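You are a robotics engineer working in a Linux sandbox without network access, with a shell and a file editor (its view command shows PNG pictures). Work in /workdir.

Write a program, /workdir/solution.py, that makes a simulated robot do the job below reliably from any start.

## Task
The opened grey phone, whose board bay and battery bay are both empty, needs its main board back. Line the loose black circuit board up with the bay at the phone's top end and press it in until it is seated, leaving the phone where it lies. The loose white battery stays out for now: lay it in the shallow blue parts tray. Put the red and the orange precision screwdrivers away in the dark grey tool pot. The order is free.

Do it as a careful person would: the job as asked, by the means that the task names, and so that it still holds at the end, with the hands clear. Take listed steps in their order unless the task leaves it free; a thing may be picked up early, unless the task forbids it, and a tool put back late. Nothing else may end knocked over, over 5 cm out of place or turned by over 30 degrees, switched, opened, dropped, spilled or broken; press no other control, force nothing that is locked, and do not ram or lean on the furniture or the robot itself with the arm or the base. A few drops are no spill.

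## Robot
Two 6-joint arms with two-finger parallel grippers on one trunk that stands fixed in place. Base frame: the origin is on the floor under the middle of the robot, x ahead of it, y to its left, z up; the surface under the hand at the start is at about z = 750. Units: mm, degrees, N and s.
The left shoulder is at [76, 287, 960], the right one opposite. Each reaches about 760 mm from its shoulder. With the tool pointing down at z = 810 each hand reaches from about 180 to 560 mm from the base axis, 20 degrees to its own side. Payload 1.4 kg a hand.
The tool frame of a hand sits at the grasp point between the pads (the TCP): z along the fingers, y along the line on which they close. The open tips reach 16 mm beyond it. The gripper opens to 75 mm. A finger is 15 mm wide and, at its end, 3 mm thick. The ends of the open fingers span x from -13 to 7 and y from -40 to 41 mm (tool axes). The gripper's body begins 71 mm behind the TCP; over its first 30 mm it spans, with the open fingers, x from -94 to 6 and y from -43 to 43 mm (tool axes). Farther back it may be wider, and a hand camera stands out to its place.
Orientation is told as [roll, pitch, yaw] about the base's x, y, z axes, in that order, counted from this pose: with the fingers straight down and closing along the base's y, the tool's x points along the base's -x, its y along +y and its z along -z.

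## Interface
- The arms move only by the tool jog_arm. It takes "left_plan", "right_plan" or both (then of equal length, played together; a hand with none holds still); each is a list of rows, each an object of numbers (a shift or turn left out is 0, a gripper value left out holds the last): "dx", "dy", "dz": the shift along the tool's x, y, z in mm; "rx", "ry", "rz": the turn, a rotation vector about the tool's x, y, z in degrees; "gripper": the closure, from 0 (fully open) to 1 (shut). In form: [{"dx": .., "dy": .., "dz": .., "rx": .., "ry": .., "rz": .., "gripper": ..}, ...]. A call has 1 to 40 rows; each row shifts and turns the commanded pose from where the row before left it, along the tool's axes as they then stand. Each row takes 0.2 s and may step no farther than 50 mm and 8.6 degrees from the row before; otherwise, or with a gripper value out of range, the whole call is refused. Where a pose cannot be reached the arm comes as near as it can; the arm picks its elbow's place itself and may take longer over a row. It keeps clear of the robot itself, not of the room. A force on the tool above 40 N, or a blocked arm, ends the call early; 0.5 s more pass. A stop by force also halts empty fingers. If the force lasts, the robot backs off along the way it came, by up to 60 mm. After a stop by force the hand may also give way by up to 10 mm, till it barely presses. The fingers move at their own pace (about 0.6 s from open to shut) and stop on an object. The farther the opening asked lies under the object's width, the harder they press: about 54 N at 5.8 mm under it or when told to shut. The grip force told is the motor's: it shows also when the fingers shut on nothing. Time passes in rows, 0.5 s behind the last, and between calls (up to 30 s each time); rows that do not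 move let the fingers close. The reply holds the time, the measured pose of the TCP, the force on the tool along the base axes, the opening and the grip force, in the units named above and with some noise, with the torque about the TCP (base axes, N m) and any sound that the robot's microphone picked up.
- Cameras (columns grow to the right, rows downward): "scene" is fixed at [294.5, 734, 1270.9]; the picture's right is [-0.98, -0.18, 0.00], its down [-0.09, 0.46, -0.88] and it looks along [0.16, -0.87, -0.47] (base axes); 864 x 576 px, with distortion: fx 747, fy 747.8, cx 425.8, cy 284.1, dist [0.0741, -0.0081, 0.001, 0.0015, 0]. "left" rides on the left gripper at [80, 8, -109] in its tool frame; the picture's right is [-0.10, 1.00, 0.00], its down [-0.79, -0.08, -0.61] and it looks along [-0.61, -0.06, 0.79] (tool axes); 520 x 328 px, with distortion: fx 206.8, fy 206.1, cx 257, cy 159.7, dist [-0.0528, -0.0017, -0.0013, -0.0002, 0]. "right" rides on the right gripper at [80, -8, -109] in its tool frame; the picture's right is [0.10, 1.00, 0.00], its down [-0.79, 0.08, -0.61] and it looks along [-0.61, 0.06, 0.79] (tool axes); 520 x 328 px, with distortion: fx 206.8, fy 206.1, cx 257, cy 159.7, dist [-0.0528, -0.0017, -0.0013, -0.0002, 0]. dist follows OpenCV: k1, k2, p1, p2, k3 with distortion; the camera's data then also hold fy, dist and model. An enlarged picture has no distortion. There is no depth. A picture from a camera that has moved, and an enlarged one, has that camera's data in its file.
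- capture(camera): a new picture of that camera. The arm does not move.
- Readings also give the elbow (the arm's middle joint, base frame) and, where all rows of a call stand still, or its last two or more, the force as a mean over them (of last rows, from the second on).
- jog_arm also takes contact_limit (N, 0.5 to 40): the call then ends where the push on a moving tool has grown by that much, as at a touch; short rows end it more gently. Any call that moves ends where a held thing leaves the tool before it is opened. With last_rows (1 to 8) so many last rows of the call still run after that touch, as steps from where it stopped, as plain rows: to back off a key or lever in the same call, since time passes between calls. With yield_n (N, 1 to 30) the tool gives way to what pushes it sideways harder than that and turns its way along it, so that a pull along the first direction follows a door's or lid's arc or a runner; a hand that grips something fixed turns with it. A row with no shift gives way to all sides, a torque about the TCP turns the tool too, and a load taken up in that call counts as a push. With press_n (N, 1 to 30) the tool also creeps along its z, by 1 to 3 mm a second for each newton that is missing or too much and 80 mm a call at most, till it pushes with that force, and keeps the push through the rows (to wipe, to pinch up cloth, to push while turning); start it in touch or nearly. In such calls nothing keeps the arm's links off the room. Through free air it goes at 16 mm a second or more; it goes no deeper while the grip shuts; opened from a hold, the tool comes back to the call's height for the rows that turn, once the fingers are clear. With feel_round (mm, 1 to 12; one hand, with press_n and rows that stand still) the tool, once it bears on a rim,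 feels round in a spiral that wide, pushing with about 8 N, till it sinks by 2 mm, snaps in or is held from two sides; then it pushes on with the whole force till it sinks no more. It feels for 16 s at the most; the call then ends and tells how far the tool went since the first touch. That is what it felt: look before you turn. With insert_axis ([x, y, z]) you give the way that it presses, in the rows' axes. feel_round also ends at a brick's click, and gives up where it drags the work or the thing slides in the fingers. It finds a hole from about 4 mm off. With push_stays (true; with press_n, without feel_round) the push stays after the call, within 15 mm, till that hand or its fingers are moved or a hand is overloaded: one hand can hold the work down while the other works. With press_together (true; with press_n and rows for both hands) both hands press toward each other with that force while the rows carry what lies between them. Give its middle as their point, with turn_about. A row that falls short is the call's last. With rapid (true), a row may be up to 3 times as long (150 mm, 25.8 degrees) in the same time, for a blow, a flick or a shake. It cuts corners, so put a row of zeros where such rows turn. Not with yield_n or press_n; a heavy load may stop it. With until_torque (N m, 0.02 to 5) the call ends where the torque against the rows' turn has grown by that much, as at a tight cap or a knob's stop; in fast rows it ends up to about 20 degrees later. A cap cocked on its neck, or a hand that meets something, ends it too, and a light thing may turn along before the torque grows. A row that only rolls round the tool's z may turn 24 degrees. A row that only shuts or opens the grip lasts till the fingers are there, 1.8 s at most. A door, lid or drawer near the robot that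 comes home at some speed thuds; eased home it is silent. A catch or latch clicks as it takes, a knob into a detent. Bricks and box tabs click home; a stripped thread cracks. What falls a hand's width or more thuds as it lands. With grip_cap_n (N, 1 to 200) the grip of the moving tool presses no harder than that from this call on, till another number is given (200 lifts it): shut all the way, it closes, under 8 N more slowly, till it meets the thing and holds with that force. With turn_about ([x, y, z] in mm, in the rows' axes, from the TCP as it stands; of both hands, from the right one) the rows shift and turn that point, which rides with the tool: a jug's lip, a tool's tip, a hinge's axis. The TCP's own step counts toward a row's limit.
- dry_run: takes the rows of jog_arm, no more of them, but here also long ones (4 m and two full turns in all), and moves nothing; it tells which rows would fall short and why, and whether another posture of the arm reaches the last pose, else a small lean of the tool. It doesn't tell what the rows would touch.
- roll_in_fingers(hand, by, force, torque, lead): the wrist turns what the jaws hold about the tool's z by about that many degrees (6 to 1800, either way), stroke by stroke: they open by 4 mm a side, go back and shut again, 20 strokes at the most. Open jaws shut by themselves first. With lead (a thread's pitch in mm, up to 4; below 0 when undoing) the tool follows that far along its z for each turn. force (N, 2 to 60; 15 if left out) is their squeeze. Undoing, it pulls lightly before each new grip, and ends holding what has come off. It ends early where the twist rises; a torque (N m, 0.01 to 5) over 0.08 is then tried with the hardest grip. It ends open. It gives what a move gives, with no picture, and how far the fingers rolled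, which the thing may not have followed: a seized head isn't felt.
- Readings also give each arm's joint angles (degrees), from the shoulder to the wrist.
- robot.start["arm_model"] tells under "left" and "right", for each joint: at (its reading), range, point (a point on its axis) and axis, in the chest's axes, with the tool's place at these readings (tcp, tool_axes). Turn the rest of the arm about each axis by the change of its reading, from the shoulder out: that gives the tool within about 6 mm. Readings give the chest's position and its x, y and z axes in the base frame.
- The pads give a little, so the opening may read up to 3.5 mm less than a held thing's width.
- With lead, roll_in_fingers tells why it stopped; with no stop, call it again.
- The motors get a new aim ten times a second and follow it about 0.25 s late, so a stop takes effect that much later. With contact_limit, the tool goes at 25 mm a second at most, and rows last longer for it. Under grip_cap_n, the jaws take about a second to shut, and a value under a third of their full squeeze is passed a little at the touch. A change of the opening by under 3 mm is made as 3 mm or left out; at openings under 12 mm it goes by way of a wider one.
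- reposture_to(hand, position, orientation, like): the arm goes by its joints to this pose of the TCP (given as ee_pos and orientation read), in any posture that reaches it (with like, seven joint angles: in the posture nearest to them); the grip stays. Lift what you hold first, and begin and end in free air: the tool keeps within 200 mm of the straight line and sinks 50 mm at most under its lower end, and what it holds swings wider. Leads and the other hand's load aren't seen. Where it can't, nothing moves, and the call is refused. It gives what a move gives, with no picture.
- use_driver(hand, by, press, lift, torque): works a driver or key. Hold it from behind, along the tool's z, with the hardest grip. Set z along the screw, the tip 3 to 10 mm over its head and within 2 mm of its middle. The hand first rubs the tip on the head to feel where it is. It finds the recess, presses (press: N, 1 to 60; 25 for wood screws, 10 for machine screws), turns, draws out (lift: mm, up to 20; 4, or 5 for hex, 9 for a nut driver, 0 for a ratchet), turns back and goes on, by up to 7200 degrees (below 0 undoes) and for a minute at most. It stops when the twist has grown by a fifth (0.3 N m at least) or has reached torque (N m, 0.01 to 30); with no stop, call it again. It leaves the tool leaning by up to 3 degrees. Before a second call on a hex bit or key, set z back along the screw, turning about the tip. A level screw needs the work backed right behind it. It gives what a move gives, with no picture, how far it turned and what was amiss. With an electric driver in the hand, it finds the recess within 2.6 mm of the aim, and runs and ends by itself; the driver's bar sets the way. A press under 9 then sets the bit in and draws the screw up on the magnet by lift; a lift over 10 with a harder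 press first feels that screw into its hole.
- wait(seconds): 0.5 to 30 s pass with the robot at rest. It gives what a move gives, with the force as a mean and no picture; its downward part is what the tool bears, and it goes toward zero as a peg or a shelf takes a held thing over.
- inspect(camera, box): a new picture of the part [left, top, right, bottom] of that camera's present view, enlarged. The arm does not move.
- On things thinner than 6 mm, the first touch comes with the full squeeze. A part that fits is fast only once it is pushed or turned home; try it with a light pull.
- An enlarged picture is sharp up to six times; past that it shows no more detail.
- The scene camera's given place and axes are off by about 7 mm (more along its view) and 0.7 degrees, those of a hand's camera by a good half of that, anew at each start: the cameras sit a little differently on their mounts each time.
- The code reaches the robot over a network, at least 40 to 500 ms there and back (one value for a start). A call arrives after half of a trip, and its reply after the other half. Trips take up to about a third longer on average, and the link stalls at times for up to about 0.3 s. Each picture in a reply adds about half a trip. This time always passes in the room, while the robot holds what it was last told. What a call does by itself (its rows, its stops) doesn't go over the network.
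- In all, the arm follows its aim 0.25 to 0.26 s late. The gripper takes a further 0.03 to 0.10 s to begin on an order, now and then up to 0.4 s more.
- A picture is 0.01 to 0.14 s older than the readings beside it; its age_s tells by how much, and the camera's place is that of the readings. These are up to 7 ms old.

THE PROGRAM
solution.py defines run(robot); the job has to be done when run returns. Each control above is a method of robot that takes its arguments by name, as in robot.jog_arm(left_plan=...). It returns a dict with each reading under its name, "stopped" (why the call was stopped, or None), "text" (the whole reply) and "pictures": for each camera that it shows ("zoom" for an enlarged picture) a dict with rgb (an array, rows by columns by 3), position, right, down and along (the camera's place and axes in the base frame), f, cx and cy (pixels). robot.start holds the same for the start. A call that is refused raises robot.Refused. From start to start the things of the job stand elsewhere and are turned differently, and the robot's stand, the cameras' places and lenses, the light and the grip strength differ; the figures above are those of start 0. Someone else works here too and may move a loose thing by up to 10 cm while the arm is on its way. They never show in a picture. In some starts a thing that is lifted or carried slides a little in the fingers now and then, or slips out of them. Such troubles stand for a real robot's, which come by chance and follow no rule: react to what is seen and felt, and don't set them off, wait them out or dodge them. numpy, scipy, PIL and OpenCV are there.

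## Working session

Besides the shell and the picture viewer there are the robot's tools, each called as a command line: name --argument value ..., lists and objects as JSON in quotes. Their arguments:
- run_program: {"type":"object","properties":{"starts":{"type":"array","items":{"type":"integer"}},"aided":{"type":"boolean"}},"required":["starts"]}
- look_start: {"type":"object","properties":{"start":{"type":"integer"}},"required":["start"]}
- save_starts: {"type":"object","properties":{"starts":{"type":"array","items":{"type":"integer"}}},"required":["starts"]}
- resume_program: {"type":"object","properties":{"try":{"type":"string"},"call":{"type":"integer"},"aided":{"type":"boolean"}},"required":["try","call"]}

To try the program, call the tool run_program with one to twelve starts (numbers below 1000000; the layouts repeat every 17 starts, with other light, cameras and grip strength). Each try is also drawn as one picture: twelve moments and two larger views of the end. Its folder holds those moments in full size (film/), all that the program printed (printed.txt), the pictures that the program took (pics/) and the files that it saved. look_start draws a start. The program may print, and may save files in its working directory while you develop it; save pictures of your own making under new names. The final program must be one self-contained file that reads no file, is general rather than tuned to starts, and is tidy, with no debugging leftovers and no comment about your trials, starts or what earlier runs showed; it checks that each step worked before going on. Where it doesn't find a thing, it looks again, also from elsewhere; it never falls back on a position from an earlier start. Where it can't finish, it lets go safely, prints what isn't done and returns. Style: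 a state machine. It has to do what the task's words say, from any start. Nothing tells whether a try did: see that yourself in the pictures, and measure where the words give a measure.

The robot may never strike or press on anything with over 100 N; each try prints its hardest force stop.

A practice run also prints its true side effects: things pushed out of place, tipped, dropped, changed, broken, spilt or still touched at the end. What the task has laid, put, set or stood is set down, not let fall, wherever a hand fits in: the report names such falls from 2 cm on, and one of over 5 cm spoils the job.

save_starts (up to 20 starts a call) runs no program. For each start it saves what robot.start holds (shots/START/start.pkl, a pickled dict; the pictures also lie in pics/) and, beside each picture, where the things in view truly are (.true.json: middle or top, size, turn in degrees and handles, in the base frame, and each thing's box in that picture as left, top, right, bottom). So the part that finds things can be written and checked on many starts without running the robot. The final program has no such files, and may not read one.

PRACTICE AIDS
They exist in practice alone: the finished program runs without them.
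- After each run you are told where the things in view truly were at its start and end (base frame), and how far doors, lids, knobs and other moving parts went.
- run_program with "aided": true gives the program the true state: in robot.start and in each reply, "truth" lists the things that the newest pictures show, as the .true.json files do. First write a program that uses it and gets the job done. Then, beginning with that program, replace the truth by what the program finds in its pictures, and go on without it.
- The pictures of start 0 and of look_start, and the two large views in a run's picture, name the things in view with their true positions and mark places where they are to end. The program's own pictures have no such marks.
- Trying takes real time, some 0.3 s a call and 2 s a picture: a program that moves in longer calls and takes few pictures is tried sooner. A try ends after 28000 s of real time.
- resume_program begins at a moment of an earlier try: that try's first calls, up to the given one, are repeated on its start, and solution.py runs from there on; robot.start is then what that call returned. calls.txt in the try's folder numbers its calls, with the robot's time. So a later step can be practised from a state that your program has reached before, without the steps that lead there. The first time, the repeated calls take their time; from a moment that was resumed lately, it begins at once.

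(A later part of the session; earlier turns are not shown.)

```bash
cd /workdir && ls && wc -l dev/src/* && cat dev/mk.sh && cat dev/src/10_head.py dev/src/20_parts.py
```

```text
dev
pics
runs
shots
solution.py
start0
view
   86 dev/src/10_head.py
  226 dev/src/20_parts.py
  196 dev/src/30_vision.py
  336 dev/src/40_arm.py
  172 dev/src/50_plan.py
  492 dev/src/60_job.py
 1508 total
#!/bin/bash
cd /workdir; python3 - "$@" <<'P'
import glob,sys
s='\n\n\n'.join(open(f).read().strip('\n') for f in sorted(glob.glob('dev/src/*.py')))+'\n'
for f in sys.argv[1:]: s+=open('dev/'+f+'.py').read()
compile(s,'solution.py','exec'); open('solution.py','w').write(s)
P
"""Seat a phone's main board, lay its battery in the tray and put two screwdrivers in the pot.

Things are found by matching simple models of them to the pictures. Every fit of a thing that
lies flat also tells how the arm truly stands, which corrects its readings. Lengths are in mm,
angles in degrees, and poses are 4 x 4 matrices in the base frame unless they are named otherwise.
"""
import copy
import itertools
from collections import Counter
from dataclasses import dataclass, replace

import cv2
import numpy as np
from numpy.linalg import inv, norm
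from scipy.optimize import least_squares
from scipy.spatial.transform import Rotation

TABLE = 750.0
SIDES = ("left", "right")


class Setback(Exception):
    """A step did not work; the state machine lets go and looks again."""


# ---------------------------------------------------------------- poses

def rigid(shift=(0, 0, 0), turn=(0, 0, 0)):
    """Pose from a shift and a rotation vector."""
    pose = np.eye(4)
    pose[:3, :3] = cv2.Rodrigues(np.radians(np.array(turn, float)))[0]
    pose[:3, 3] = shift
    return pose


def lying(x, y, yaw):
    """Pose of a thing that lies on the table."""
    return rigid((x, y, TABLE), (0, 0, yaw))


def from_axes(position, axes):
    u, _, vt = np.linalg.svd(np.array(axes, float).T)
    pose = rigid(position)
    pose[:3, :3] = u @ vt
    return pose


def pointing(yaw=0.0, lean=0.0, roll=0.0):
    """The tool's turn: fingers down, then leaning away from its camera and rolled sideways."""
    return (rigid(turn=(0, 0, yaw)) @ rigid(turn=(roll, 0, 0)) @ rigid(turn=(0, -lean, 0))
            @ np.diag([-1.0, 1.0, -1.0, 1.0]))


def apply(pose, points):
    return np.asarray(points, float) @ pose[:3, :3].T + pose[:3, 3]


def raised(pose, height):
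    return rigid((0, 0, height)) @ pose


def turn_of(pose):
    return Rotation.from_matrix(pose[:3, :3]).as_rotvec(degrees=True)


def heading(vector):
    return float(np.degrees(np.arctan2(vector[1], vector[0])))


def yaw_of(pose):
    return heading(pose[:2, 0])


def wrap(angle):
    return (angle + 180.0) % 360.0 - 180.0


def gap(a, b):
    """Level distance between two poses."""
    return float(norm(a[:2, 3] - b[:2, 3]))


def line(start, end, spacing):
    return np.linspace(start, end, int(norm(np.subtract(end, start)) / spacing) + 2)


# ---------------------------------------------------------------- what the things look like

MAT = (88, 98, 118)
COLOUR_AXES = np.array([[0.2, 0.2, 0.2], [1.0, -1.0, 0.0], [0.5, 0.5, -1.0]], np.float32)


def tones(rgb):
    """Logarithmic brightness and two colour axes; a colour cast only shifts them."""
    return np.log(np.asarray(rgb, np.float32) + 14) @ COLOUR_AXES.T


@dataclass
class Contour:
    """Points on edges, the edges' directions, and the colour step from right to left of each."""
    points: np.ndarray
    along: np.ndarray
    steps: np.ndarray


def colour_step(inside, outside):
    inside, outside = np.asarray(inside, float), np.asarray(outside, float)
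    return (inside - outside) @ COLOUR_AXES.T / ((inside + outside).mean(-1, keepdims=True) / 2 + 14)


def outline(x0, x1, y0, y1, radius, spacing):
    """Evenly spaced points, anticlockwise round a rounded rectangle, and their directions."""
    corners = ((x1 - radius, y1 - radius), (x0 + radius, y1 - radius),
               (x0 + radius, y0 + radius), (x1 - radius, y0 + radius))
    arcs = [np.radians(90 * k + np.linspace(0, 90, 7)) for k in range(4)]
    ring = np.vstack([c + radius * np.c_[np.cos(a), np.sin(a)] for c, a in zip(corners, arcs)])
    ring = np.vstack([ring, ring[:1]])
    length = np.r_[0, np.cumsum(norm(np.diff(ring, axis=0), axis=1))]
    count = max(10, int(length[-1] / spacing))

    def at(shift):
        s = ((np.arange(count) + 0.5) * length[-1] / count + shift) % length[-1]
        return np.c_[np.interp(s, length, ring[:, 0]), np.interp(s, length, ring[:, 1])]

    along = at(0.2) - at(-0.2)
    return at(0.0), along / norm(along, axis=1, keepdims=True)


class Part:
    """A thing as coloured patches (x0, x1, y0, y1, corner radius, height, colour, sharp), seen
    from above and painted in their order. The first patch or `box` gives its outline. `level` is
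    the height of what is seen, `top` that of the thing, and `grain` the size of telling detail."""

    FINE, MARGIN, GROUND = 0.2, 6, MAT
    YAWS = np.arange(0, 360, 6)

    def __init__(self, name, patches, level, top, grain, spacing=1.5, box=None):
        self.name, self.level, self.top, self.grain = name, level, top, grain
        box = np.array(box or patches[0][:4], float).reshape(2, 2)
        self.middle, self.half = box.mean(1), np.diff(box).ravel() / 2
        self.radius = float(norm(self.half))
        self.size = 2 * (self.half + self.MARGIN)
        self.paint = np.full((*np.round(self.size / self.FINE).astype(int), 3), self.GROUND, np.uint8)
        owner = np.full(self.paint.shape[:2], -1, np.int16)
        for k, patch in enumerate(patches):
            ring = np.round(self.cell(outline(*patch[:5], self.FINE)[0])[:, ::-1]).astype(np.int32)
            cv2.fillPoly(self.paint, [ring], patch[6])
            cv2.fillPoly(owner, [ring], k)
        points, along, steps = [], [], []
        for k, patch in enumerate(patches):
            ring, way = outline(*patch[:5], spacing)
            inner, outer = (tuple(np.round(self.cell(ring + s * way[:, ::-1] * (-1, 1))).astype(int).T)
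                            for s in (0.5, -0.5))
            step = colour_step(self.paint[inner], self.paint[outer])
            keep = (owner[inner] == k) & (owner[outer] < k) & (norm(step, axis=1) > 0.1) & patch[7]
            points.append(np.c_[ring, np.full(len(ring), patch[5])][keep])
            along.append(np.c_[way, np.zeros(len(way))][keep])
            steps.append(step[keep])
        self.contour = Contour(np.vstack(points), np.vstack(along), np.vstack(steps))

    def cell(self, points):
        return (points - self.middle + self.size / 2) / self.FINE - 0.5

    def features(self, rgb, grain):
        """What is compared between the template and a picture, both seen from above."""
        image = tones(rgb)
        image[..., 0] -= 0.6 * cv2.GaussianBlur(image[..., 0], (0, 0), 12 / grain)
        return image

    def template(self, grain):
        rows, columns = np.round(self.size / grain).astype(int)
        small = cv2.resize(self.paint, (columns, rows), interpolation=cv2.INTER_AREA)
        return self.features(cv2.GaussianBlur(small.astype(np.float32), (0, 0), 0.8), grain)

    def edges(self, eye):
        """The contour as it is seen from this point of the thing's frame."""
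        return self.contour

    def centre(self, pose):
        return apply(pose, (*self.middle, self.level))

    def corners(self, margin=0.0, height=0.0):
        return np.array([(*(self.middle + (self.half + margin) * signs), height)
                         for signs in ((-1, -1), (1, -1), (1, 1), (-1, 1))])

    def block(self):
        return np.vstack([self.corners(0.5, 0), self.corners(0.5, min(self.top, 9))])

    def border(self, margin=0.0):
        corners = self.corners(margin)
        return np.vstack([line(a, b, 8) for a, b in zip(corners, np.roll(corners, 1, 0))])

    def distance(self, pose, points):
        """Level distance of points from the thing's outline, 0 inside it."""
        local = apply(inv(pose), points)[:, :2]
        return norm(np.maximum(np.abs(local - self.middle) - self.half, 0), axis=1)


class Tray(Part):
    """Known by its blue alone. On the sides that face the camera its outline is its foot."""

    MARGIN = 18
    YAWS = np.arange(0, 180, 6)

    def features(self, rgb, grain):
        return np.clip(-tones(rgb)[..., 1:].sum(-1, keepdims=True) / 0.6 - 1, 0, 1)

    def edges(self, eye):
        points = self.contour.points.copy()
        outward = self.contour.along[:, 1::-1] * (1, -1)
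        points[((eye - points)[:, :2] * outward).sum(1) > 0, 2] = 0
        return replace(self.contour, points=points)


class Round(Part):
    """An upright tube, known by its thin, lighter rim."""

    GROUND = (42, 42, 45)
    YAWS = (0,)
    WALL = 4.0

    def features(self, rgb, grain):
        light = tones(rgb)[..., 0]
        return np.clip(light - cv2.GaussianBlur(light, (0, 0), 3 / grain), -0.06, 0.06)[..., None]

    def distance(self, pose, points):
        out = norm(np.asarray(points)[:, :2] - pose[:2, 3], axis=1) - self.half[0]
        return np.maximum(np.maximum(out, -out - self.WALL), 0)


class Column(Round):
    """A round space that the hands keep out of."""

    WALL = np.inf


def disc(x, y, radius, height, colour):
    return (x - radius, x + radius, y - radius, y + radius, radius, height, colour, True)


def plates(height, colour, *boxes):
    return [(*box, 0.2, height, colour, True) for box in boxes]


def screwdriver(name, colour, cap):
    """x runs from the cap's end to the tip."""
    return Part(name, [(0, 8.3, -4.6, 4.6, 1, 5, cap, False),
                       (66, 102, -1, 1, 0.5, 2.5, (120, 128, 132), False),
                       (8.3, 35, -3.4, 3.4, 0.3, 5, colour, True),
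                       (30, 63, -3.8, 3.8, 1, 4.5, colour, True),
                       (58, 67, -2.9, 2.9, 1.5, 4, colour, True)],
                level=4.5, top=11, grain=1.5, box=(0, 102, -5.5, 5.5))


GOLD, BRASS, COPPER, STEEL = (200, 170, 100), (150, 130, 80), (210, 140, 95), (175, 180, 180)
DARK, FRAME, FLOOR, WHITE, PURPLE = (42, 44, 48), (62, 65, 68), (140, 145, 150), (215, 215, 218), (100, 75, 150)

# The board's and the phone's x run toward the phone's top; the phone's origin is its bay's middle.
BOARD = Part("main board", [
    (-23, 23, -33.4, 33.4, 5, 0.3, (50, 58, 72), True),
    *plates(1.3, STEEL, (-15.9, 2.2, -25.9, -10.9), (-17.4, -4.3, -9.7, 7.4), (-11.9, 1.1, 8.7, 25.7)),
    *plates(2.3, COPPER, (-11.9, 1.6, -24.7, -12.3), (-8, 0.4, 9.6, 22.9)),
    *plates(1.2, STEEL, (-13.8, -4.7, -31.7, -27.1), (-1, 5.3, -30.9, -25.7), (-9.9, -0.8, 26.8, 31.4),
            (13.2, 20.4, -14.8, -8.2), (15.8, 20.5, -24.9, -16.9)),
    *plates(1.8, BRASS, (-21.2, -18.2, -26.3, -18.7), (-21.4, -18.9, -7.9, 5.6), (-20.9, -18.4, 16.8, 26.4),
            (-16, -13.5, 14.3, 22.9), (7.8, 10.4, -25.8, -18.1)),
    (2.6, 5.7, 9.7, 25.2, 0.3, 1.2, STEEL, False),
    (6.7, 18.2, 7.5, 27.6, 2, 3.2, (130, 135, 140), False),
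    *[disc(12.8, y, 2.5, 3.3, DARK) for y in (12.75, 22)],
    *[disc(x, y, 1.95, 1, GOLD) for x, y in ((-20.1, -13.05), (-20.1, 12.75), (8.7, -29.85), (5.7, 29.65))],
], level=1.5, top=4, grain=2.0)

PHONE = Part("phone", [
    (-126.5, 25.7, -36, 36, 9, 5, FRAME, False),
    (-102, 23.6, -33.7, 33.7, 4, 3, FLOOR, False),
    (-100.7, -26.45, -31.15, 29.65, 1, 3, (172, 178, 178), True),
    *plates(3.5, FRAME, (-24.55, -23.2, -33.6, 33.6)),
    *plates(3, (55, 55, 57), (-102, -25, 0.8, 13.75)),
    *plates(5.5, (165, 90, 45), (-25.7, -23.45, 1.25, 13.25)),
    (-14.1, 1.9, -17.75, 8.3, 1, 3, (190, 150, 142), True),
    (7.8, 19.7, 6.3, 28.15, 1, 3, DARK, True),
    (15.25, 22.2, -9.1, 3.65, 1, 3, DARK, True),
    (-123, -105, 5, 33, 2, 4, (45, 90, 65), False),
    (-122, -106, -8.5, 2, 0.3, 5, (190, 120, 65), False),
    (-113, -106, -4, 5, 0.3, 6, WHITE, False),
    *[disc(x, y, 1.78, 3, GOLD) for x, y in
      ((-19.95, -14.65), (-19.95, 12.25), (16.8, -29.55), (8.95, 9.3), (9.85, 30.05))],
], level=3.5, top=6, grain=3.0)

BATTERY = Part("battery", [
    (-31, 31, -36.3, 36.3, 2, 4, WHITE, True),
    (-30.2, -19.3, -36.2, 36.2, 0.5, 4, PURPLE, True),
    (-28, -22, -18, 18, 0.5, 4, (150, 135, 180), False),
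    (-11, 23, 10, 18.5, 0.5, 4, (165, 155, 190), False),
    (-14, 26, 26, 32, 0.5, 4, (135, 135, 138), False),
], level=4, top=4, grain=2.5, spacing=2.0)

RED = screwdriver("red screwdriver", (140, 22, 28), DARK)
ORANGE = screwdriver("orange screwdriver", (175, 110, 25), (120, 120, 125))
TRAY = Tray("tray", [(-60, 60, -47.5, 47.5, 2, 16, (35, 100, 175), True)], level=12, top=16, grain=4.0, spacing=3.0)
POT = Round("tool pot", [disc(0, 0, 35, 80, (72, 74, 82)), disc(0, 0, 31.5, 80, DARK)],
            level=80, top=80, grain=1.6, spacing=3.0)
BOTTLE = Column("bottle", [disc(0, 0, 55, 0, WHITE)], level=169, top=325, grain=4.0)
POTTED = Column("screwdrivers in the pot", [disc(0, 0, 48, 0, WHITE)], level=80, top=112, grain=4.0)
DRIVERS = (RED, ORANGE)
TRAY_FLOOR, POT_FLOOR, BAY_FLOOR = 2.0, 7.0, 4.5


def room(points, things):
    """How far these points stay from all the things, given as {part: pose}."""
    return min((np.hypot(part.distance(pose, points), np.maximum(points[:, 2] - TABLE - part.top, 0)).min()
                for part, pose in things.items()), default=np.inf)
```

```bash
cd /workdir && cat dev/src/30_vision.py
```

```text
# ---------------------------------------------------------------- pictures

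class Picture:
    """A picture with its lens. `pose` is the camera's; `hidden` marks what the hand covers."""

    def __init__(self, data):
        self.rgb = np.asarray(data["rgb"], np.float32)
        self.focal = np.array([data["f"], data.get("fy", data["f"])], float)
        self.centre = np.array([data["cx"], data["cy"]], float)
        self.dist = np.array(data.get("dist", np.zeros(5)), float)
        self.pose = from_axes(data["position"], [data[k] for k in ("right", "down", "along")])
        self.hidden = np.zeros(self.rgb.shape[:2], np.uint8)

    def pixels(self, points):
        """Pixels of points given in the camera's frame."""
        flat = np.clip(points[..., :2] / np.maximum(points[..., 2:], 1.0), -1.8, 1.8)
        x, y, r2 = flat[..., 0], flat[..., 1], (flat ** 2).sum(-1)
        k1, k2, p1, p2, k3 = self.dist
        gain = 1 + r2 * (k1 + r2 * (k2 + r2 * k3))
        bent = np.stack([x * gain + 2 * p1 * x * y + p2 * (r2 + 2 * x * x),
                         y * gain + p1 * (r2 + 2 * y * y) + 2 * p2 * x * y], -1)
        return bent * self.focal + self.centre

    def project(self, points):
        return self.pixels(apply(inv(self.pose), points))

    def shows(self, pixels, border=2):
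        rows, columns = self.hidden.shape
        inside = ((pixels >= border) & (pixels < (columns - border, rows - border))).all(-1)
        cells = np.where(inside[..., None], pixels, 0).astype(int)
        return inside & (self.hidden[cells[..., 1], cells[..., 0]] == 0)

    def hide(self, points):
        """Marks the hull of points, given in the camera's frame, as covered."""
        hull = cv2.convexHull(np.round(self.pixels(points)).astype(np.int32))
        cv2.fillConvexPoly(self.hidden, hull, 1)

    def covered_by(self, points):
        """A copy in which the hull of these points of the base frame is hidden too."""
        other = copy.copy(self)
        other.hidden = self.hidden.copy()
        if len(points):
            other.hide(apply(inv(self.pose), points))
        return other

    def sample(self, pixels, rgb=None):
        return cv2.remap(self.rgb if rgb is None else rgb, pixels.astype(np.float32), None,
                         cv2.INTER_LINEAR, borderMode=cv2.BORDER_REPLICATE)

    def plan(self, centre, radius, grain, height):
        """The level plane at this height seen from above (rows along x), and where it shows."""
        ticks = np.arange(-int(radius / grain), int(radius / grain) + 1) * grain
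        x, y = np.meshgrid(centre[0] + ticks, centre[1] + ticks, indexing="ij")
        pixels = self.project(np.stack([x, y, np.full_like(x, TABLE + height)], -1))
        detail = grain * self.focal[0] / norm(self.pose[:3, 3] - (*centre, TABLE + height))
        rgb = cv2.GaussianBlur(self.rgb, (0, 0), max(0.5, 0.5 * detail))
        return self.sample(pixels, rgb), self.shows(pixels)

    def on_level(self, pixels, height):
        """Where the rays of these pixels meet a level plane."""
        lens = np.array([[self.focal[0], 0, self.centre[0]], [0, self.focal[1], self.centre[1]], [0, 0, 1]])
        flat = cv2.undistortPoints(np.array(pixels, float).reshape(-1, 1, 2), lens, self.dist)[:, 0]
        rays = np.c_[flat, np.ones(len(flat))] @ self.pose[:3, :3].T
        return self.pose[:3, 3] + rays * (TABLE + height - self.pose[2, 3]) / rays[:, 2:]


def peaks(scores, count, spread):
    """The highest places of a score map, at least `spread` cells apart."""
    scores = scores.copy()
    for _ in range(count):
        row, column = np.unravel_index(np.argmax(scores), scores.shape)
        yield float(scores[row, column]), row, column
        cv2.circle(scores, (int(column), int(row)), int(spread), -1.0, -1)


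def match(part, picture, centre, radius, grain, yaws, count=1):
    """The best (score, pose) for a part whose middle lies within `radius` of `centre`."""
    rgb, shown = picture.plan(centre, radius + part.radius + part.MARGIN + 2, grain, part.level)
    if shown.sum() < 50:
        return []
    rgb[~shown] = np.median(rgb[shown], axis=0)
    plan, model = part.features(rgb, grain), part.template(grain)
    model -= model.mean((0, 1))
    size, cells = plan.shape[0], model.shape[0] * model.shape[1]
    middle = (size - 1) / 2
    best, best_yaw = np.full((size, size), -1, np.float32), np.zeros((size, size), np.float32)
    for yaw in yaws:
        spin = cv2.getRotationMatrix2D((middle, middle), -float(yaw), 1)
        turned = cv2.warpAffine(plan, spin, (size, size), borderMode=cv2.BORDER_REPLICATE)
        product = cv2.matchTemplate(turned, model, cv2.TM_CCORR)
        sums, squares = (cv2.boxFilter(image, -1, model.shape[1::-1], anchor=(0, 0), normalize=False)
                         [:product.shape[0], :product.shape[1]] for image in (turned, turned ** 2))
        spread = np.atleast_3d(squares - sums ** 2 / cells).sum(-1)
        score = 2 * product / (spread + (model ** 2).sum())
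        spin[:, 2] -= (np.array(model.shape[1::-1]) - 1) / 2
        score = cv2.warpAffine(score, spin, (size, size), borderValue=-1,
                               flags=cv2.INTER_LINEAR | cv2.WARP_INVERSE_MAP)
        best_yaw[score > best] = yaw
        best = np.maximum(best, score)
    return [(score, lying(centre[0] + (row - middle) * grain, centre[1] + (column - middle) * grain,
                          best_yaw[row, column]) @ rigid((*-part.middle, 0)))
            for score, row, column in peaks(best, count, part.radius / grain)]


def find_edges(picture, pixels, normals, steps, reach):
    """How far along its normal each edge truly lies, and whether it was found."""
    ticks = np.arange(-np.ceil(reach) - 2, np.ceil(reach) + 2.1, 0.5)
    line = pixels[:, None] + ticks[:, None] * normals[:, None]
    sideways = normals[:, None, ::-1] * (1, -1)
    rgb = sum(picture.sample(line + k * sideways) for k in (-1.2, 0, 1.2)) / 3
    level = cv2.blur(rgb.mean(-1), (13, 1)) + 14
    rgb = cv2.GaussianBlur(rgb, (7, 1), 1.2)
    size = norm(steps, axis=1, keepdims=True)
    fall = np.einsum("ntc,nc->nt", (rgb[:, :-4] - rgb[:, 4:]) @ COLOUR_AXES.T, steps / size) / level[:, 2:-2]
    ticks, inner = ticks[3:-3], fall[:, 1:-1]
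    crest = (inner >= fall[:, :-2]) & (inner >= fall[:, 2:])
    merit = crest * np.minimum(inner, size) * (1 - 0.5 * (ticks / (reach + 1)) ** 2)
    rows, at = np.arange(len(pixels)), merit.argmax(1)
    before, top, after = (fall[rows, at + k] for k in range(3))
    shift = 0.25 * (before - after) / np.minimum(before - 2 * top + after, -1e-6)
    found = crest[rows, at] & (top > np.maximum(0.12 * size[:, 0], 0.025))
    return ticks[at] + np.clip(shift, -0.5, 0.5), found


@dataclass
class Fit:
    values: np.ndarray
    covariance: np.ndarray
    support: float
    shown: float

    def confirms(self, part):
        return self.support > (0.45 if part in DRIVERS else 0.6) and self.shown > 0.25


def fit_contour(picture, contour, place, covariance, reach):
    """Fits the values v of place(v), the thing's pose in the camera's frame, to the picture's
    edges. `covariance` is that of v beforehand; edges are first sought within `reach` mm."""
    weight = np.linalg.cholesky(inv(covariance)).T
    values = np.zeros(len(covariance))
    scale = picture.focal[0] / np.median(apply(place(values), contour.points)[:, 2])
    for span in np.geomspace(max(reach * scale, 2.5), 2.0, 6):
        pose = place(values)
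        pixels = picture.pixels(apply(pose, contour.points))
        way = picture.pixels(apply(pose, contour.points + 0.3 * contour.along)) - pixels
        normals = way[:, ::-1] * (-1, 1) / np.maximum(norm(way, axis=1, keepdims=True), 1e-9)
        shown = picture.shows(pixels)
        offsets, found = find_edges(picture, pixels, normals, contour.steps, span)
        use = shown & found
        if use.sum() < 12:
            return Fit(values, covariance, 0.0, float(shown.mean()))
        targets = pixels[use] + offsets[use, None] * normals[use]
        noise = 0.6 * np.sqrt(max(use.sum() / 40, 1))

        def misses(v):
            return ((picture.pixels(apply(place(v), contour.points[use])) - targets) * normals[use]).sum(1)

        def residuals(v):
            miss = misses(v)
            return np.r_[miss / np.sqrt(1 + (3 * miss / span) ** 2) / noise, weight @ v]

        result = least_squares(residuals, values, x_scale=np.sqrt(np.diag(covariance)), max_nfev=8)
        values = result.x
    close = np.abs(misses(values)) < max(1.2, 0.35 * scale)
    return Fit(values, inv(result.jac.T @ result.jac), close.sum() / shown.sum(), float(shown.mean()))



def pinpoint(part, picture, guess, radius, yaws, spread):
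    """Finds a part that is off the table, near `guess`, in all six freedoms; None if it isn't there."""
    frame = guess @ inv(lying(0, 0, 0))
    local = copy.copy(picture)
    local.pose = inv(frame) @ picture.pose
    for _, pose in match(part, local, part.middle, radius, 0.6 * part.grain, yaws):
        fit = fit_contour(local, part.contour, lambda v: inv(local.pose) @ pose @ rigid(v[:3], v[3:]),
                          np.diag(np.square(spread)), 4)
        if fit.confirms(part):
            return frame @ pose @ rigid(fit.values[:3], fit.values[3:])
    return None


def find_bottle(picture):
    """The bottle's pose, by the line on which its label's blue and green bands meet, or None."""
    colours = tones(cv2.GaussianBlur(picture.rgb, (0, 0), 0.7))
    cold = (colours[..., 1] < -0.45) & (picture.hidden == 0)
    blue, green = (cv2.dilate((cold & mask).astype(np.uint8), np.ones((5, 5)))
                   for mask in (colours[..., 2] < -0.55, colours[..., 2] > 0.0))
    count, labels, stats, _ = cv2.connectedComponentsWithStats(blue & green)
    for label in 1 + np.argsort(-stats[1:count, cv2.CC_STAT_AREA])[:3]:
        seam = picture.on_level(np.argwhere(labels == label)[:, ::-1], BOTTLE.level)[:, :2]
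        away = np.median(seam, axis=0) - picture.pose[:2, 3]
        across = seam @ (away[::-1] * (1, -1)) / norm(away)
        if 45 < np.ptp(across) < 120 and 100 < norm(away) < 750:
            return lying(*(np.median(seam, axis=0) + 36 * away / norm(away)), 0)
    return None
```

```bash
cd /workdir && cat dev/src/40_arm.py
```

```text
# ---------------------------------------------------------------- the arms

TIP = np.array([1.2, 0.0, 16.0])
FINGER = np.array([[-23.6, 0, -8], [-4.5, 0, 16], [6.6, 0, 16], [6.6, 2.7, 16], [8.6, 6.3, -13.4],
                   [9.1, 14.8, -35]])
FINGER_ROOT = np.array([[-94, 0, -58], [-94, 10, -71], [9, 38, -71], [9, 0, -71]])
PALM = np.array(list(itertools.product((-94, 12), (-78, 78), (-71, -101))), float)
WIDEST = 75.0
TRUNK = 130.0


def fingers(points, width):
    """Both fingers' points at this opening, from those of one finger."""
    return [(points + (0, width / 2, 0)) * (1, side, 1) for side in (1, -1)]


def hand_points(width):
    """Points on the fingers, and points on the hand's body, camera and wrist, in the tool's frame."""
    edges = [*zip(FINGER, FINGER[1:]), (FINGER[0], FINGER_ROOT[0]), (FINGER[2], FINGER_ROOT[3]),
             (FINGER[-1], FINGER_ROOT[2]), ((-4.5, 2.7, 16), (-23.6, 5, -8)), ((-23.6, 5, -8), FINGER_ROOT[1])]
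    finger = np.vstack([line(a, b, 4) for a, b in edges])
    palm = [line(a, b, 14) for a, b in itertools.combinations(PALM, 2)]
    ring = np.array([(np.cos(a), np.sin(a), 0) for a in np.radians(np.arange(0, 360, 30))])
    wrist = [(-44, 0, z) + 40 * ring for z in range(-260, -100, 30)]
    camera = [(86, 0, -120) + 28 * np.roll(ring, k, axis=1) for k in range(3)]
    return np.vstack(fingers(finger, width)), np.vstack(palm + wrist + camera)


def finger_contour(width):
    points, along = [], []
    for side, line in zip((-1, 1), fingers(FINGER, width)):
        for start, end, count in zip(line, line[1:], (16, 8, 3, 14, 8)):
            points.append(start + np.outer((np.arange(count) + 0.5) / count, end - start))
            along.append(np.tile(side * (end - start) / norm(end - start), (count, 1)))
    points = np.vstack(points)
    return Contour(points, np.vstack(along), np.tile([-0.4, 0, 0], (len(points), 1)))


class Chain:
    """The kinematics of an arm's six moving joints."""

    def __init__(self, model, chest):
        self.used = [k for k, axis in enumerate(model["axis"]) if any(axis)]
        self.zero, self.range, points, axes = (np.array(model[key], float)[self.used]
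                                               for key in ("at", "range", "point", "axis"))
        self.points, self.axes = points + chest, axes / norm(axes, axis=1, keepdims=True)
        self.tool = from_axes(np.add(model["tcp"], chest), model["tool_axes"])

    def links(self, joints):
        pose, poses = np.eye(4), []
        for point, axis, angle in zip(self.points, self.axes, joints - self.zero):
            step = rigid(turn=axis * angle)
            step[:3, 3] = point - step[:3, :3] @ point
            pose = pose @ step
            poses.append(pose)
        return np.array(poses)

    def forward(self, joints):
        return self.links(joints)[-1] @ self.tool

    def slopes(self, links, point):
        """How a point on the tool shifts, and how the tool turns, with each joint (per radian)."""
        axes = np.einsum("kij,kj->ki", links[:, :3, :3], self.axes)
        points = np.einsum("kij,kj->ki", links[:, :3, :3], self.points) + links[:, :3, 3]
        return np.c_[np.cross(axes, point - points), axes].T

    def solve(self, pose, joints, margin=0.0):
        """Joint angles near the given ones that reach the pose, or None."""
        weights = np.array([1, 1, 1, 200, 200, 200.0])
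        for _ in range(30):
            links = self.links(joints)
            tool = links[-1] @ self.tool
            miss = weights * np.r_[pose[:3, 3] - tool[:3, 3], np.radians(turn_of(pose @ inv(tool)))]
            if norm(miss) < 0.05:
                return joints
            slope = weights[:, None] * self.slopes(links, tool[:3, 3])
            step = np.degrees(np.linalg.solve(slope.T @ slope + 25 * np.eye(6), slope.T @ miss))
            joints = np.clip(joints + step * min(1, 25 / np.abs(step).max()),
                             self.range[:, 0] + margin, self.range[:, 1] - margin)
        return None


def between(start, end, share):
    pose = start @ rigid(turn=share * turn_of(inv(start) @ end))
    pose[:3, 3] += share * (end[:3, 3] - start[:3, 3])
    return pose


def eased(steps):
    """The shares of a way of about so many steps that slows at its end."""
    count = int(steps) + 1
    return np.r_[1:count, count - 0.35, count - 0.1, count] / count


class Arm:
    """One arm with its camera. It keeps a Kalman estimate of the errors of its readings: joint
    offsets (0:6), the camera's shift and turn on its mount (6:12), the height (12), and a tilt
    and height (13:16) that hold only near the present pose."""

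    SPREAD = np.array([0.7, 1, 1, 2.5, 2, 2, 2.5, 2.5, 5, 0.25, 0.25, 0.25, 2, 0.4, 0.4, 1.5])
    FRICTION = np.array([0.2, 0.8, 0.45, 0.3, 0.33, 0.33])
    STIFFNESS = np.array([1400, 1400, 1400, 175, 175, 175.0])

    def __init__(self, robot, side):
        self.robot, self.side = robot, side
        self.chain = Chain(robot.start["arm_model"][side], np.array(robot.start["chest position"]))
        self.errors, self.covariance = np.zeros(16), np.diag(self.SPREAD ** 2)
        self.lag = np.outer((-1, 1), self.FRICTION)
        self.read(robot.start)
        self.command = self.measured_at = self.told
        self.seed, self.shoulder = self.joints, self.chain.points[0]
        self.snapped = self.knows_fingers = False
        self.lens = Picture(robot.start["pictures"][side])
        self.mount = inv(self.told) @ self.lens.pose

    def read(self, reply):
        turn = Rotation.from_euler("xyz", reply[f"{self.side}_orientation"], degrees=True)
        self.told = rigid(reply[f"{self.side}_ee_pos"], turn.as_rotvec(degrees=True)) @ pointing()
        joints = np.array(reply[f"{self.side}_joint angles"], float)[self.chain.used]
        finer = self.chain.solve(self.told, joints)
        self.joints = joints if finer is None else finer
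        self.width = reply[f"{self.side}_grip_width"]

    def correction(self, joints, errors):
        """What turns a pose as it is read into the true one, at these joint angles."""
        true = self.chain.forward(joints + errors[:6])
        pivot = rigid(true[:3, 3])
        local = rigid((0, 0, errors[12] + errors[15]), (errors[13], errors[14], 0))
        return pivot @ local @ inv(pivot) @ true @ inv(self.chain.forward(joints))

    def camera(self, errors):
        """The camera's true pose on the tool."""
        return rigid(errors[6:9]) @ self.mount @ rigid(turn=errors[9:12])

    @property
    def pose(self):
        return self.correction(self.joints, self.errors) @ self.told

    def pose_at(self, joints):
        return self.correction(joints, self.errors) @ self.chain.forward(joints)

    def joints_for(self, pose, joints, margin=0.0):
        """The joint readings at which the tool truly has this pose, or None."""
        for _ in range(2):
            joints = self.chain.solve(inv(self.correction(joints, self.errors)) @ pose, joints, margin)
            if joints is None:
                return None
        return joints

    def outward(self, pose):
        way = (pose[:3, 3] - self.shoulder) * (1, 1, 0)
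        return way / norm(way)

    def reaches(self, *poses):
        """Whether the arm gets to all these poses with a little to spare."""
        joints = self.seed
        for pose in poses:
            joints = self.joints_for(rigid(7 * self.outward(pose)) @ pose, joints, 3.0)
            if joints is None:
                return False
        return True

    def play(self, rows, **options):
        for first in range(0, len(rows), 40):
            reply = self.robot.jog_arm(**{f"{self.side}_plan": rows[first:first + 40]}, **options)
            self.read(reply)
            self.snapped |= "snap" in reply["text"]
            if reply["stopped"] or "out of reach" in reply["text"]:
                self.command = self.told
                raise Setback(reply["stopped"] or "a pose was out of reach")

    def steer(self, commands):
        """Takes the commanded pose through these, a row or a few for each."""
        rows = []
        for goal in commands:
            whole = inv(self.command) @ goal
            count = int(max(norm(whole[:3, 3]) / 48, norm(turn_of(whole)) / 8.4)) + 1
            stops = [between(self.command, goal, k / count) for k in range(count + 1)]
            for before, after in zip(stops, stops[1:]):
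                step = inv(before) @ after
                rows.append(dict(zip(("dx", "dy", "dz", "rx", "ry", "rz"),
                                     map(float, np.r_[step[:3, 3], turn_of(step)]))))
            self.command = goal
        self.play(rows)

    def follow(self, path, force=(0, 0, 0)):
        """Goes through joint angles. Each joint's command leads by the lag that it showed last, and
        by as much as makes the fingertips push with this force where something holds them back."""
        aims, before, ways = [], self.joints, np.zeros(6)
        for joints in path:
            links = self.chain.links(joints)
            lever = self.chain.slopes(links, apply(links[-1] @ self.chain.tool, TIP))[:3]
            after = joints + force @ lever / self.STIFFNESS
            ways = np.where(np.abs(after - before) > 0.04, np.sign(after - before), ways)
            aim = after + self.lag.mean(0) + ways * (self.lag[1] - self.lag[0]) / 2
            aims.append(np.clip(aim, *self.chain.range.T))
            before = after
        self.steer([self.chain.forward(aim) for aim in aims])
        for row, way in enumerate((-1, 1)):
            seen = np.clip(aims[-1] - self.joints, way * self.FRICTION - 0.7, way * self.FRICTION + 0.7)
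            self.lag[row] += 0.6 * (seen - self.lag[row]) * (ways == way) * (not any(force))

    def move(self, goal, pace=10.0, force=(0, 0, 0)):
        """Goes in a straight line to a true pose."""
        path, start = [self.joints], self.pose
        whole = inv(start) @ goal
        for share in eased(max(norm(whole[:3, 3]) / pace, norm(turn_of(whole)) / (pace / 3))):
            path.append(self.joints_for(between(start, goal, share), path[-1]))
            if path[-1] is None:
                raise Setback("a pose is out of reach")
        self.follow(path[1:], force)

    def travel(self, goal, things, load):
        """Goes to a pose by the joints, as low as keeps the hand and its load clear of the things."""
        body = np.vstack([*hand_points(self.width), load])
        end = self.joints_for(goal, self.seed)
        if end is None:
            raise Setback("a pose is out of reach")

        def clearance(joints):
            points = apply(self.pose_at(joints), body)
            return min(room(points, things), points[:, 2].min() - TABLE)

        def lifted(joints, height):
            pose = self.pose_at(joints)
            rise = max(height - pose[2, 3], 0)
            return self.joints_for(rigid(rise * ((0, 0, 1) - 0.35 * self.outward(pose))) @ pose, joints)

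        needed = min(18, clearance(self.joints) - 3, clearance(end) - 3)
        lowest = min(self.pose[2, 3], goal[2, 3])
        detours = [[lifted(joints, lowest + rise) for joints in (self.joints, end)] for rise in (0, 25, 55, 100, 160)]
        for detour in detours + [[detours[3][0], self.seed, detours[3][1]]]:
            if any(joints is None for joints in detour):
                continue
            stops, path = [self.joints, *detour, end], []
            for before, after in zip(stops, stops[1:]):
                span = norm(self.chain.forward(before)[:3, 3] - self.chain.forward(after)[:3, 3])
                steps = max(span / 28, np.abs(after - before).max() / 6)
                path += [before + share * (after - before) for share in eased(steps) if steps > 0.02]
            if all(clearance(joints) >= needed for joints in path):
                return self.follow(path + [end])
        raise Setback("there is no clear way")

    def drag(self, shift, push):
        """Moves the fingertips by a level shift while they push down on what is under them."""
        start, length = self.pose, norm(shift)
        way = np.r_[shift, 0] / length
        for lead in np.arange(3, length + 24, max(2, length / 10)):
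            joints = self.joints_for(rigid(lead * way) @ start, self.joints)
            if joints is None:
                break
            self.follow([joints], (0, 0, -push))
            if (apply(self.pose, TIP) - apply(start, TIP)) @ way > length:
                break

    def settle(self, pose, level=1.0, height=2.0, turn=1.0, tries=6):
        """Corrects the pose in free air till it is within these bounds; tells whether it is."""
        for attempt in range(tries + 1):
            miss = self.pose[:3, 3] - pose[:3, 3]
            if norm(miss[:2]) < level and abs(miss[2]) < height and norm(turn_of(inv(pose) @ self.pose)) < turn:
                return True
            joints = self.joints_for(pose, self.joints)
            if attempt == tries or joints is None:
                return False
            self.follow([joints])

    def grip(self, width, force=200.0):
        row = {"gripper": float(np.clip(1 - width / WIDEST, 0, 1))}
        self.play([row, {}], grip_cap_n=force)

    def picture(self, points=None):
        """A new picture: the whole view, or the part that holds these points of the base frame."""
        if points is None:
            data = self.robot.capture(camera=self.side)["pictures"][self.side]
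        else:
            pixels = self.lens.pixels(apply(inv(self.pose @ self.camera(self.errors)), points))
            whole = np.array(self.lens.hidden.shape[::-1])
            half = whole / 2 * np.clip((np.ptp(pixels, axis=0) / whole).max(), 1 / 6, 0.9)
            middle = np.clip((pixels.min(0) + pixels.max(0)) / 2, half, whole - half)
            box = [int(round(edge)) for edge in np.r_[middle - half, middle + half]]
            data = self.robot.inspect(camera=self.side, box=box)["pictures"]["zoom"]
        return self.develop(Picture(data))

    def develop(self, picture):
        """Gives a picture its camera's true pose and marks the hand in it."""
        picture.pose = self.pose @ self.camera(self.errors)
        grown = fingers(np.vstack([FINGER + (1, 1, 1), FINGER - (1, 1, 0), FINGER_ROOT]), self.width)
        for points in (*grown, PALM):
            picture.hide(apply(inv(self.camera(self.errors)), points))
        return picture

    def learn(self, fit):
        self.errors = self.errors + fit.values[:16]
        self.covariance = fit.covariance[:16, :16]

    def find_fingers(self):
        """Measures how the camera sits on the hand, by the open fingers' outline."""
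        contour = finger_contour(self.width)
        frame = np.vstack([contour.points + shift for shift in ((0, 9, 16), (0, -9, 0))])
        picture = self.picture(apply(self.pose, frame))
        picture.hidden[:] = 0
        fit = fit_contour(picture, contour, lambda v: inv(self.camera(self.errors + v)), self.covariance, 7)
        if fit.support > 0.65:
            self.learn(fit)
            self.knows_fingers = True

    def measure(self, part, picture, guess, leeway=(15, 15, 6)):
        """Fits a part that lies on the table near `guess`; None if it isn't there. The fit of a
        part with enough sharp detail also corrects the arm's estimate."""
        step = inv(self.measured_at) @ self.told
        kept = np.exp(-norm(step[:3, 3]) / 150 - norm(turn_of(step)) / 40)
        fading = np.r_[np.ones(13), np.full(3, kept)]
        seen = inv(self.pose) @ guess
        self.errors, self.measured_at = self.errors * fading, self.told
        self.covariance = self.covariance * np.outer(fading, fading) + np.diag((1 - fading ** 2) * self.SPREAD ** 2)
        telling = part not in (*DRIVERS, TRAY)

        def poses(v):
            tool = self.correction(self.joints, self.errors + v[:16]) @ self.told
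            carried = tool @ seen
            return tool, lying(*carried[:2, 3], yaw_of(carried)) @ rigid((v[16], v[17], 0), (0, 0, v[18]))

        def place(v):
            tool, thing = poses(v)
            return inv(tool @ self.camera(self.errors + v[:16])) @ thing

        spread = np.diag(np.r_[np.zeros(16), leeway] ** 2)
        spread[:16, :16] = self.covariance * (1 if telling else 1e-4)
        fit = fit_contour(picture, part.edges((inv(guess) @ picture.pose)[:3, 3]), place, spread, 4)
        if not fit.confirms(part):
            return None
        pose = poses(fit.values)[1]
        if telling:
            self.learn(fit)
        return pose
```

```bash
cd /workdir && cat dev/src/50_plan.py
```

```text
# ---------------------------------------------------------------- planning

HOMES = {BOARD: PHONE, RED: POT, ORANGE: POT, BATTERY: TRAY}
HOVER = 42.0


@dataclass
class Grasp:
    """A pinch from above, at `along` on the part's x axis, with the fingertips at its foot."""
    cost: float
    along: float
    yaw: float
    lean: float
    roll: float
    width: float
    opening: float

    def tool(self, pose, height=0.0):
        """The tool's pose for the part at this pose."""
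        toe = TIP + (0.45 * min(self.lean, 12), 0, 0)
        return (pose @ rigid((self.along, 0, height + 4.5), (0, 0, self.yaw)) @ rigid(turn=(self.roll, 0, 0))
                @ rigid((0, 0, -4.5)) @ pointing(lean=self.lean) @ rigid(-toe))


def grasps(part):
    """The ways to take a part, best first. A screwdriver's end on the camera's side goes down."""
    if part in DRIVERS:
        found = [Grasp(cost + lean / 10 + (roll / 10) ** 2, along, yaw, lean, roll, 7.0, 26 - abs(roll) / 4)
                 for cost, along, yaw in ((0, 23, 180), (0.5, 59, 0))
                 for lean in (0, 7, 14, 22, 30) for roll in (0, -8, 8, -15, 15, -20, 20, -25, 25)]
    else:
        sides = {BOARD: ((0, 0, 64.5), (0.5, 180, 64.5), (2, 90, 44), (2, 270, 44)),
                 BATTERY: ((0, 90, 61.5), (0, 270, 61.5))}[part]
        found = [Grasp(cost + lean / 10, 0, yaw, lean, 0, width, min(width + 14, WIDEST))
                 for cost, yaw, width in sides for lean in (0, 7, 14, 20, 26)]
    return sorted(found, key=lambda grasp: grasp.cost)


def without(things, *parts):
    return {part: pose for part, pose in things.items() if part not in parts}


def fits(tool, opening, things):
    """Whether the hand has room at this pose."""
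    tips, body = (apply(tool, points) for points in hand_points(opening))
    tall = {part: pose for part, pose in things.items() if part.top > 50}
    return (room(tips, things) > 1.5 and room(tips, tall) > 12 and room(body, things) > 12
            and body[:, 2].min() > TABLE + 12 and body[:, 0].min() > TRUNK)


def workable(arm, grasp, pose, things):
    """Whether the arm can take or lay a part at this pose."""
    tool = grasp.tool(pose)
    return fits(tool, grasp.opening, things) and arm.reaches(raised(tool, HOVER), tool)


def view_of(arm, point, things, load, yaw=None, leans=(0, 15, 30, 42)):
    """A tool pose from which the camera sees this point clear of the fingers."""
    straight = heading(point - arm.shoulder)
    for distance, turn, lean in itertools.product((210, 280, 360), (0, 25, -25), leans):
        turned = pointing((straight if yaw is None else yaw) + turn, lean)
        tool = rigid(point - distance * apply(turned, (-0.29, 0, 0.96))) @ turned @ rigid(-arm.mount[:3, 3])
        points = apply(tool, np.vstack([*hand_points(arm.width), load]))
        if fits(tool, arm.width, things) and room(points, things) > 20 and arm.reaches(tool):
            return tool
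    raise Setback("there is no place to look from")


def into_pot(arm, held, things, aside=0.0):
    """Three tool poses that take a screwdriver, `held` in the tool's frame, from over the pot down
    to its floor, or None. The driver slants so that the hand stays over the rim."""
    low, high = sorted(apply(held, [(0, 0, 4.5), (102, 0, 4.5)]), key=lambda end: -end[0])
    held_lean = heading((low[0] - high[0], high[2] - low[2]))
    pot, others = things[POT], without(things, POT, POTTED)
    hand = np.vstack(hand_points(18))
    options = []
    for turn, slope in itertools.product((0, 12, -12, 24, -24, 36, -36, 50, -50), (60, 66, 72)):
        yaw = heading(pot[:3, 3] - arm.shoulder) + turn
        back = 0.42 * (POT.top - POT_FLOOR - 6) / np.tan(np.radians(slope))

        def tool(back, height):
            return (lying(*pot[:2, 3], yaw) @ rigid((-back, aside, height)) @ pointing(lean=held_lean + slope)
                    @ rigid(-low))

        drop = next((drop for drop in range(4, 30)
                     if room(apply(tool(back, POT_FLOOR + drop), hand), {POT: pot}) > 3), None)
        if drop is not None:
            poses = [tool(8, POT.top + 32), tool(8, POT.top - 25), tool(back, POT_FLOOR + drop)]
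            spare = min(room(apply(pose, hand), {p: at for p, at in others.items() if p.top > 50}) for pose in poses)
            if fits(poses[-1], 18, others):
                cost = abs(turn) / 25 + (slope - 60) / 10 + max(drop - 12, 0) / 4 + max(45 - spare, 0) / 8
                options.append((cost, poses))
    return next((poses for _, poses in sorted(options, key=lambda option: option[0]) if arm.reaches(*poses)), None)


def into_tray(arm, grasp, things):
    """The battery's pose in the tray that suits this grasp, or None."""
    poses = [things[TRAY] @ rigid((0, 0, TRAY_FLOOR), (0, 0, yaw)) for yaw in (90, 270)]
    poses.sort(key=lambda pose: grasp.tool(pose)[:3, 0] @ arm.outward(pose))
    return next((pose for pose in poses if workable(arm, grasp, pose, without(things, BATTERY, TRAY))), None)


def deliverable(arm, part, grasp, things):
    """Whether the arm can take the part to its home in this grasp."""
    if part is BOARD:
        return workable(arm, grasp, raised(things[PHONE], PHONE.top), without(things, BOARD, PHONE))
    if part is BATTERY:
        return into_tray(arm, grasp, things) is not None
    held = inv(replace(grasp, roll=0).tool(np.eye(4)))
    return grasp.lean < 15 and into_pot(arm, held, without(things, part)) is not None


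@dataclass
class Plan:
    """Which arm takes a part and how; with `stop`, it lays it there to be taken anew."""
    arm: Arm
    grasp: Grasp
    stop: np.ndarray = None


def surroundings(part, things):
    """The things round a part, but for what it lies on."""
    return without(things, part, *((PHONE, TRAY) if things[part][2, 3] > TABLE + 1 else ()))


def direct_plan(arms, part, things, dearest):
    others, pose = surroundings(part, things), things[part]
    arms = sorted(arms, key=lambda arm: sum(norm(things[p][:3, 3] - arm.shoulder) for p in (part, HOMES[part])))
    known = {}
    for grasp, arm in itertools.product(grasps(part), arms):
        if grasp.cost <= dearest and workable(arm, grasp, pose, others):
            key = (arm, grasp.yaw, grasp.lean)
            if key not in known:
                known[key] = deliverable(arm, part, grasp, things)
            if known[key]:
                return Plan(arm, grasp)
    return None


def free_places(part, things, table, near):
    """Poses for the part on bare table near a point. The points `table` are known to lie on it."""
    hull = cv2.convexHull(np.array(table, np.float32))
    grid = itertools.product(*(np.arange(low, high, 25) for low, high in zip(hull.min(0)[0], hull.max(0)[0])))
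    spots = [spot for spot in grid if cv2.pointPolygonTest(hull, tuple(map(float, spot)), True) > 25]
    options = [(norm(spot - near[:2]) + abs(turn), spot, turn)
               for spot in spots for turn in (0, 30, -30, 60, -60, 90, -90, 135, -135)]
    for _, spot, turn in sorted(options):
        pose = lying(*spot, yaw_of(things[part]) + turn) @ rigid((*-part.middle, 0))
        if room(apply(pose, part.border()), without(things, part)) > 25:
            yield pose


def staged_plan(arms, part, things, table):
    """A plan that lays the part where it can be taken for its home."""
    others = without(things, part)
    takes = (Plan(arm, grasp) for grasp, arm in itertools.product(grasps(part), arms)
             if workable(arm, grasp, things[part], surroundings(part, things)))
    takes = list(itertools.islice(takes, 8))
    last = min(arms, key=lambda arm: norm(things[HOMES[part]][:3, 3] - arm.shoulder))
    near = last.shoulder + 410 * last.outward(things[part])
    for stop in itertools.islice(free_places(part, things, table, near), 80 if takes else 0):
        if direct_plan(arms, part, {**others, part: stop}, 1.3):
            for take in takes:
                if workable(take.arm, replace(take.grasp, roll=0), stop, others):
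                    return replace(take, stop=stop)
    return None


def make_plan(arms, part, things, table):
    return (direct_plan(arms, part, things, 3.8) or staged_plan(arms, part, things, table)
            or direct_plan(arms, part, things, np.inf))
```

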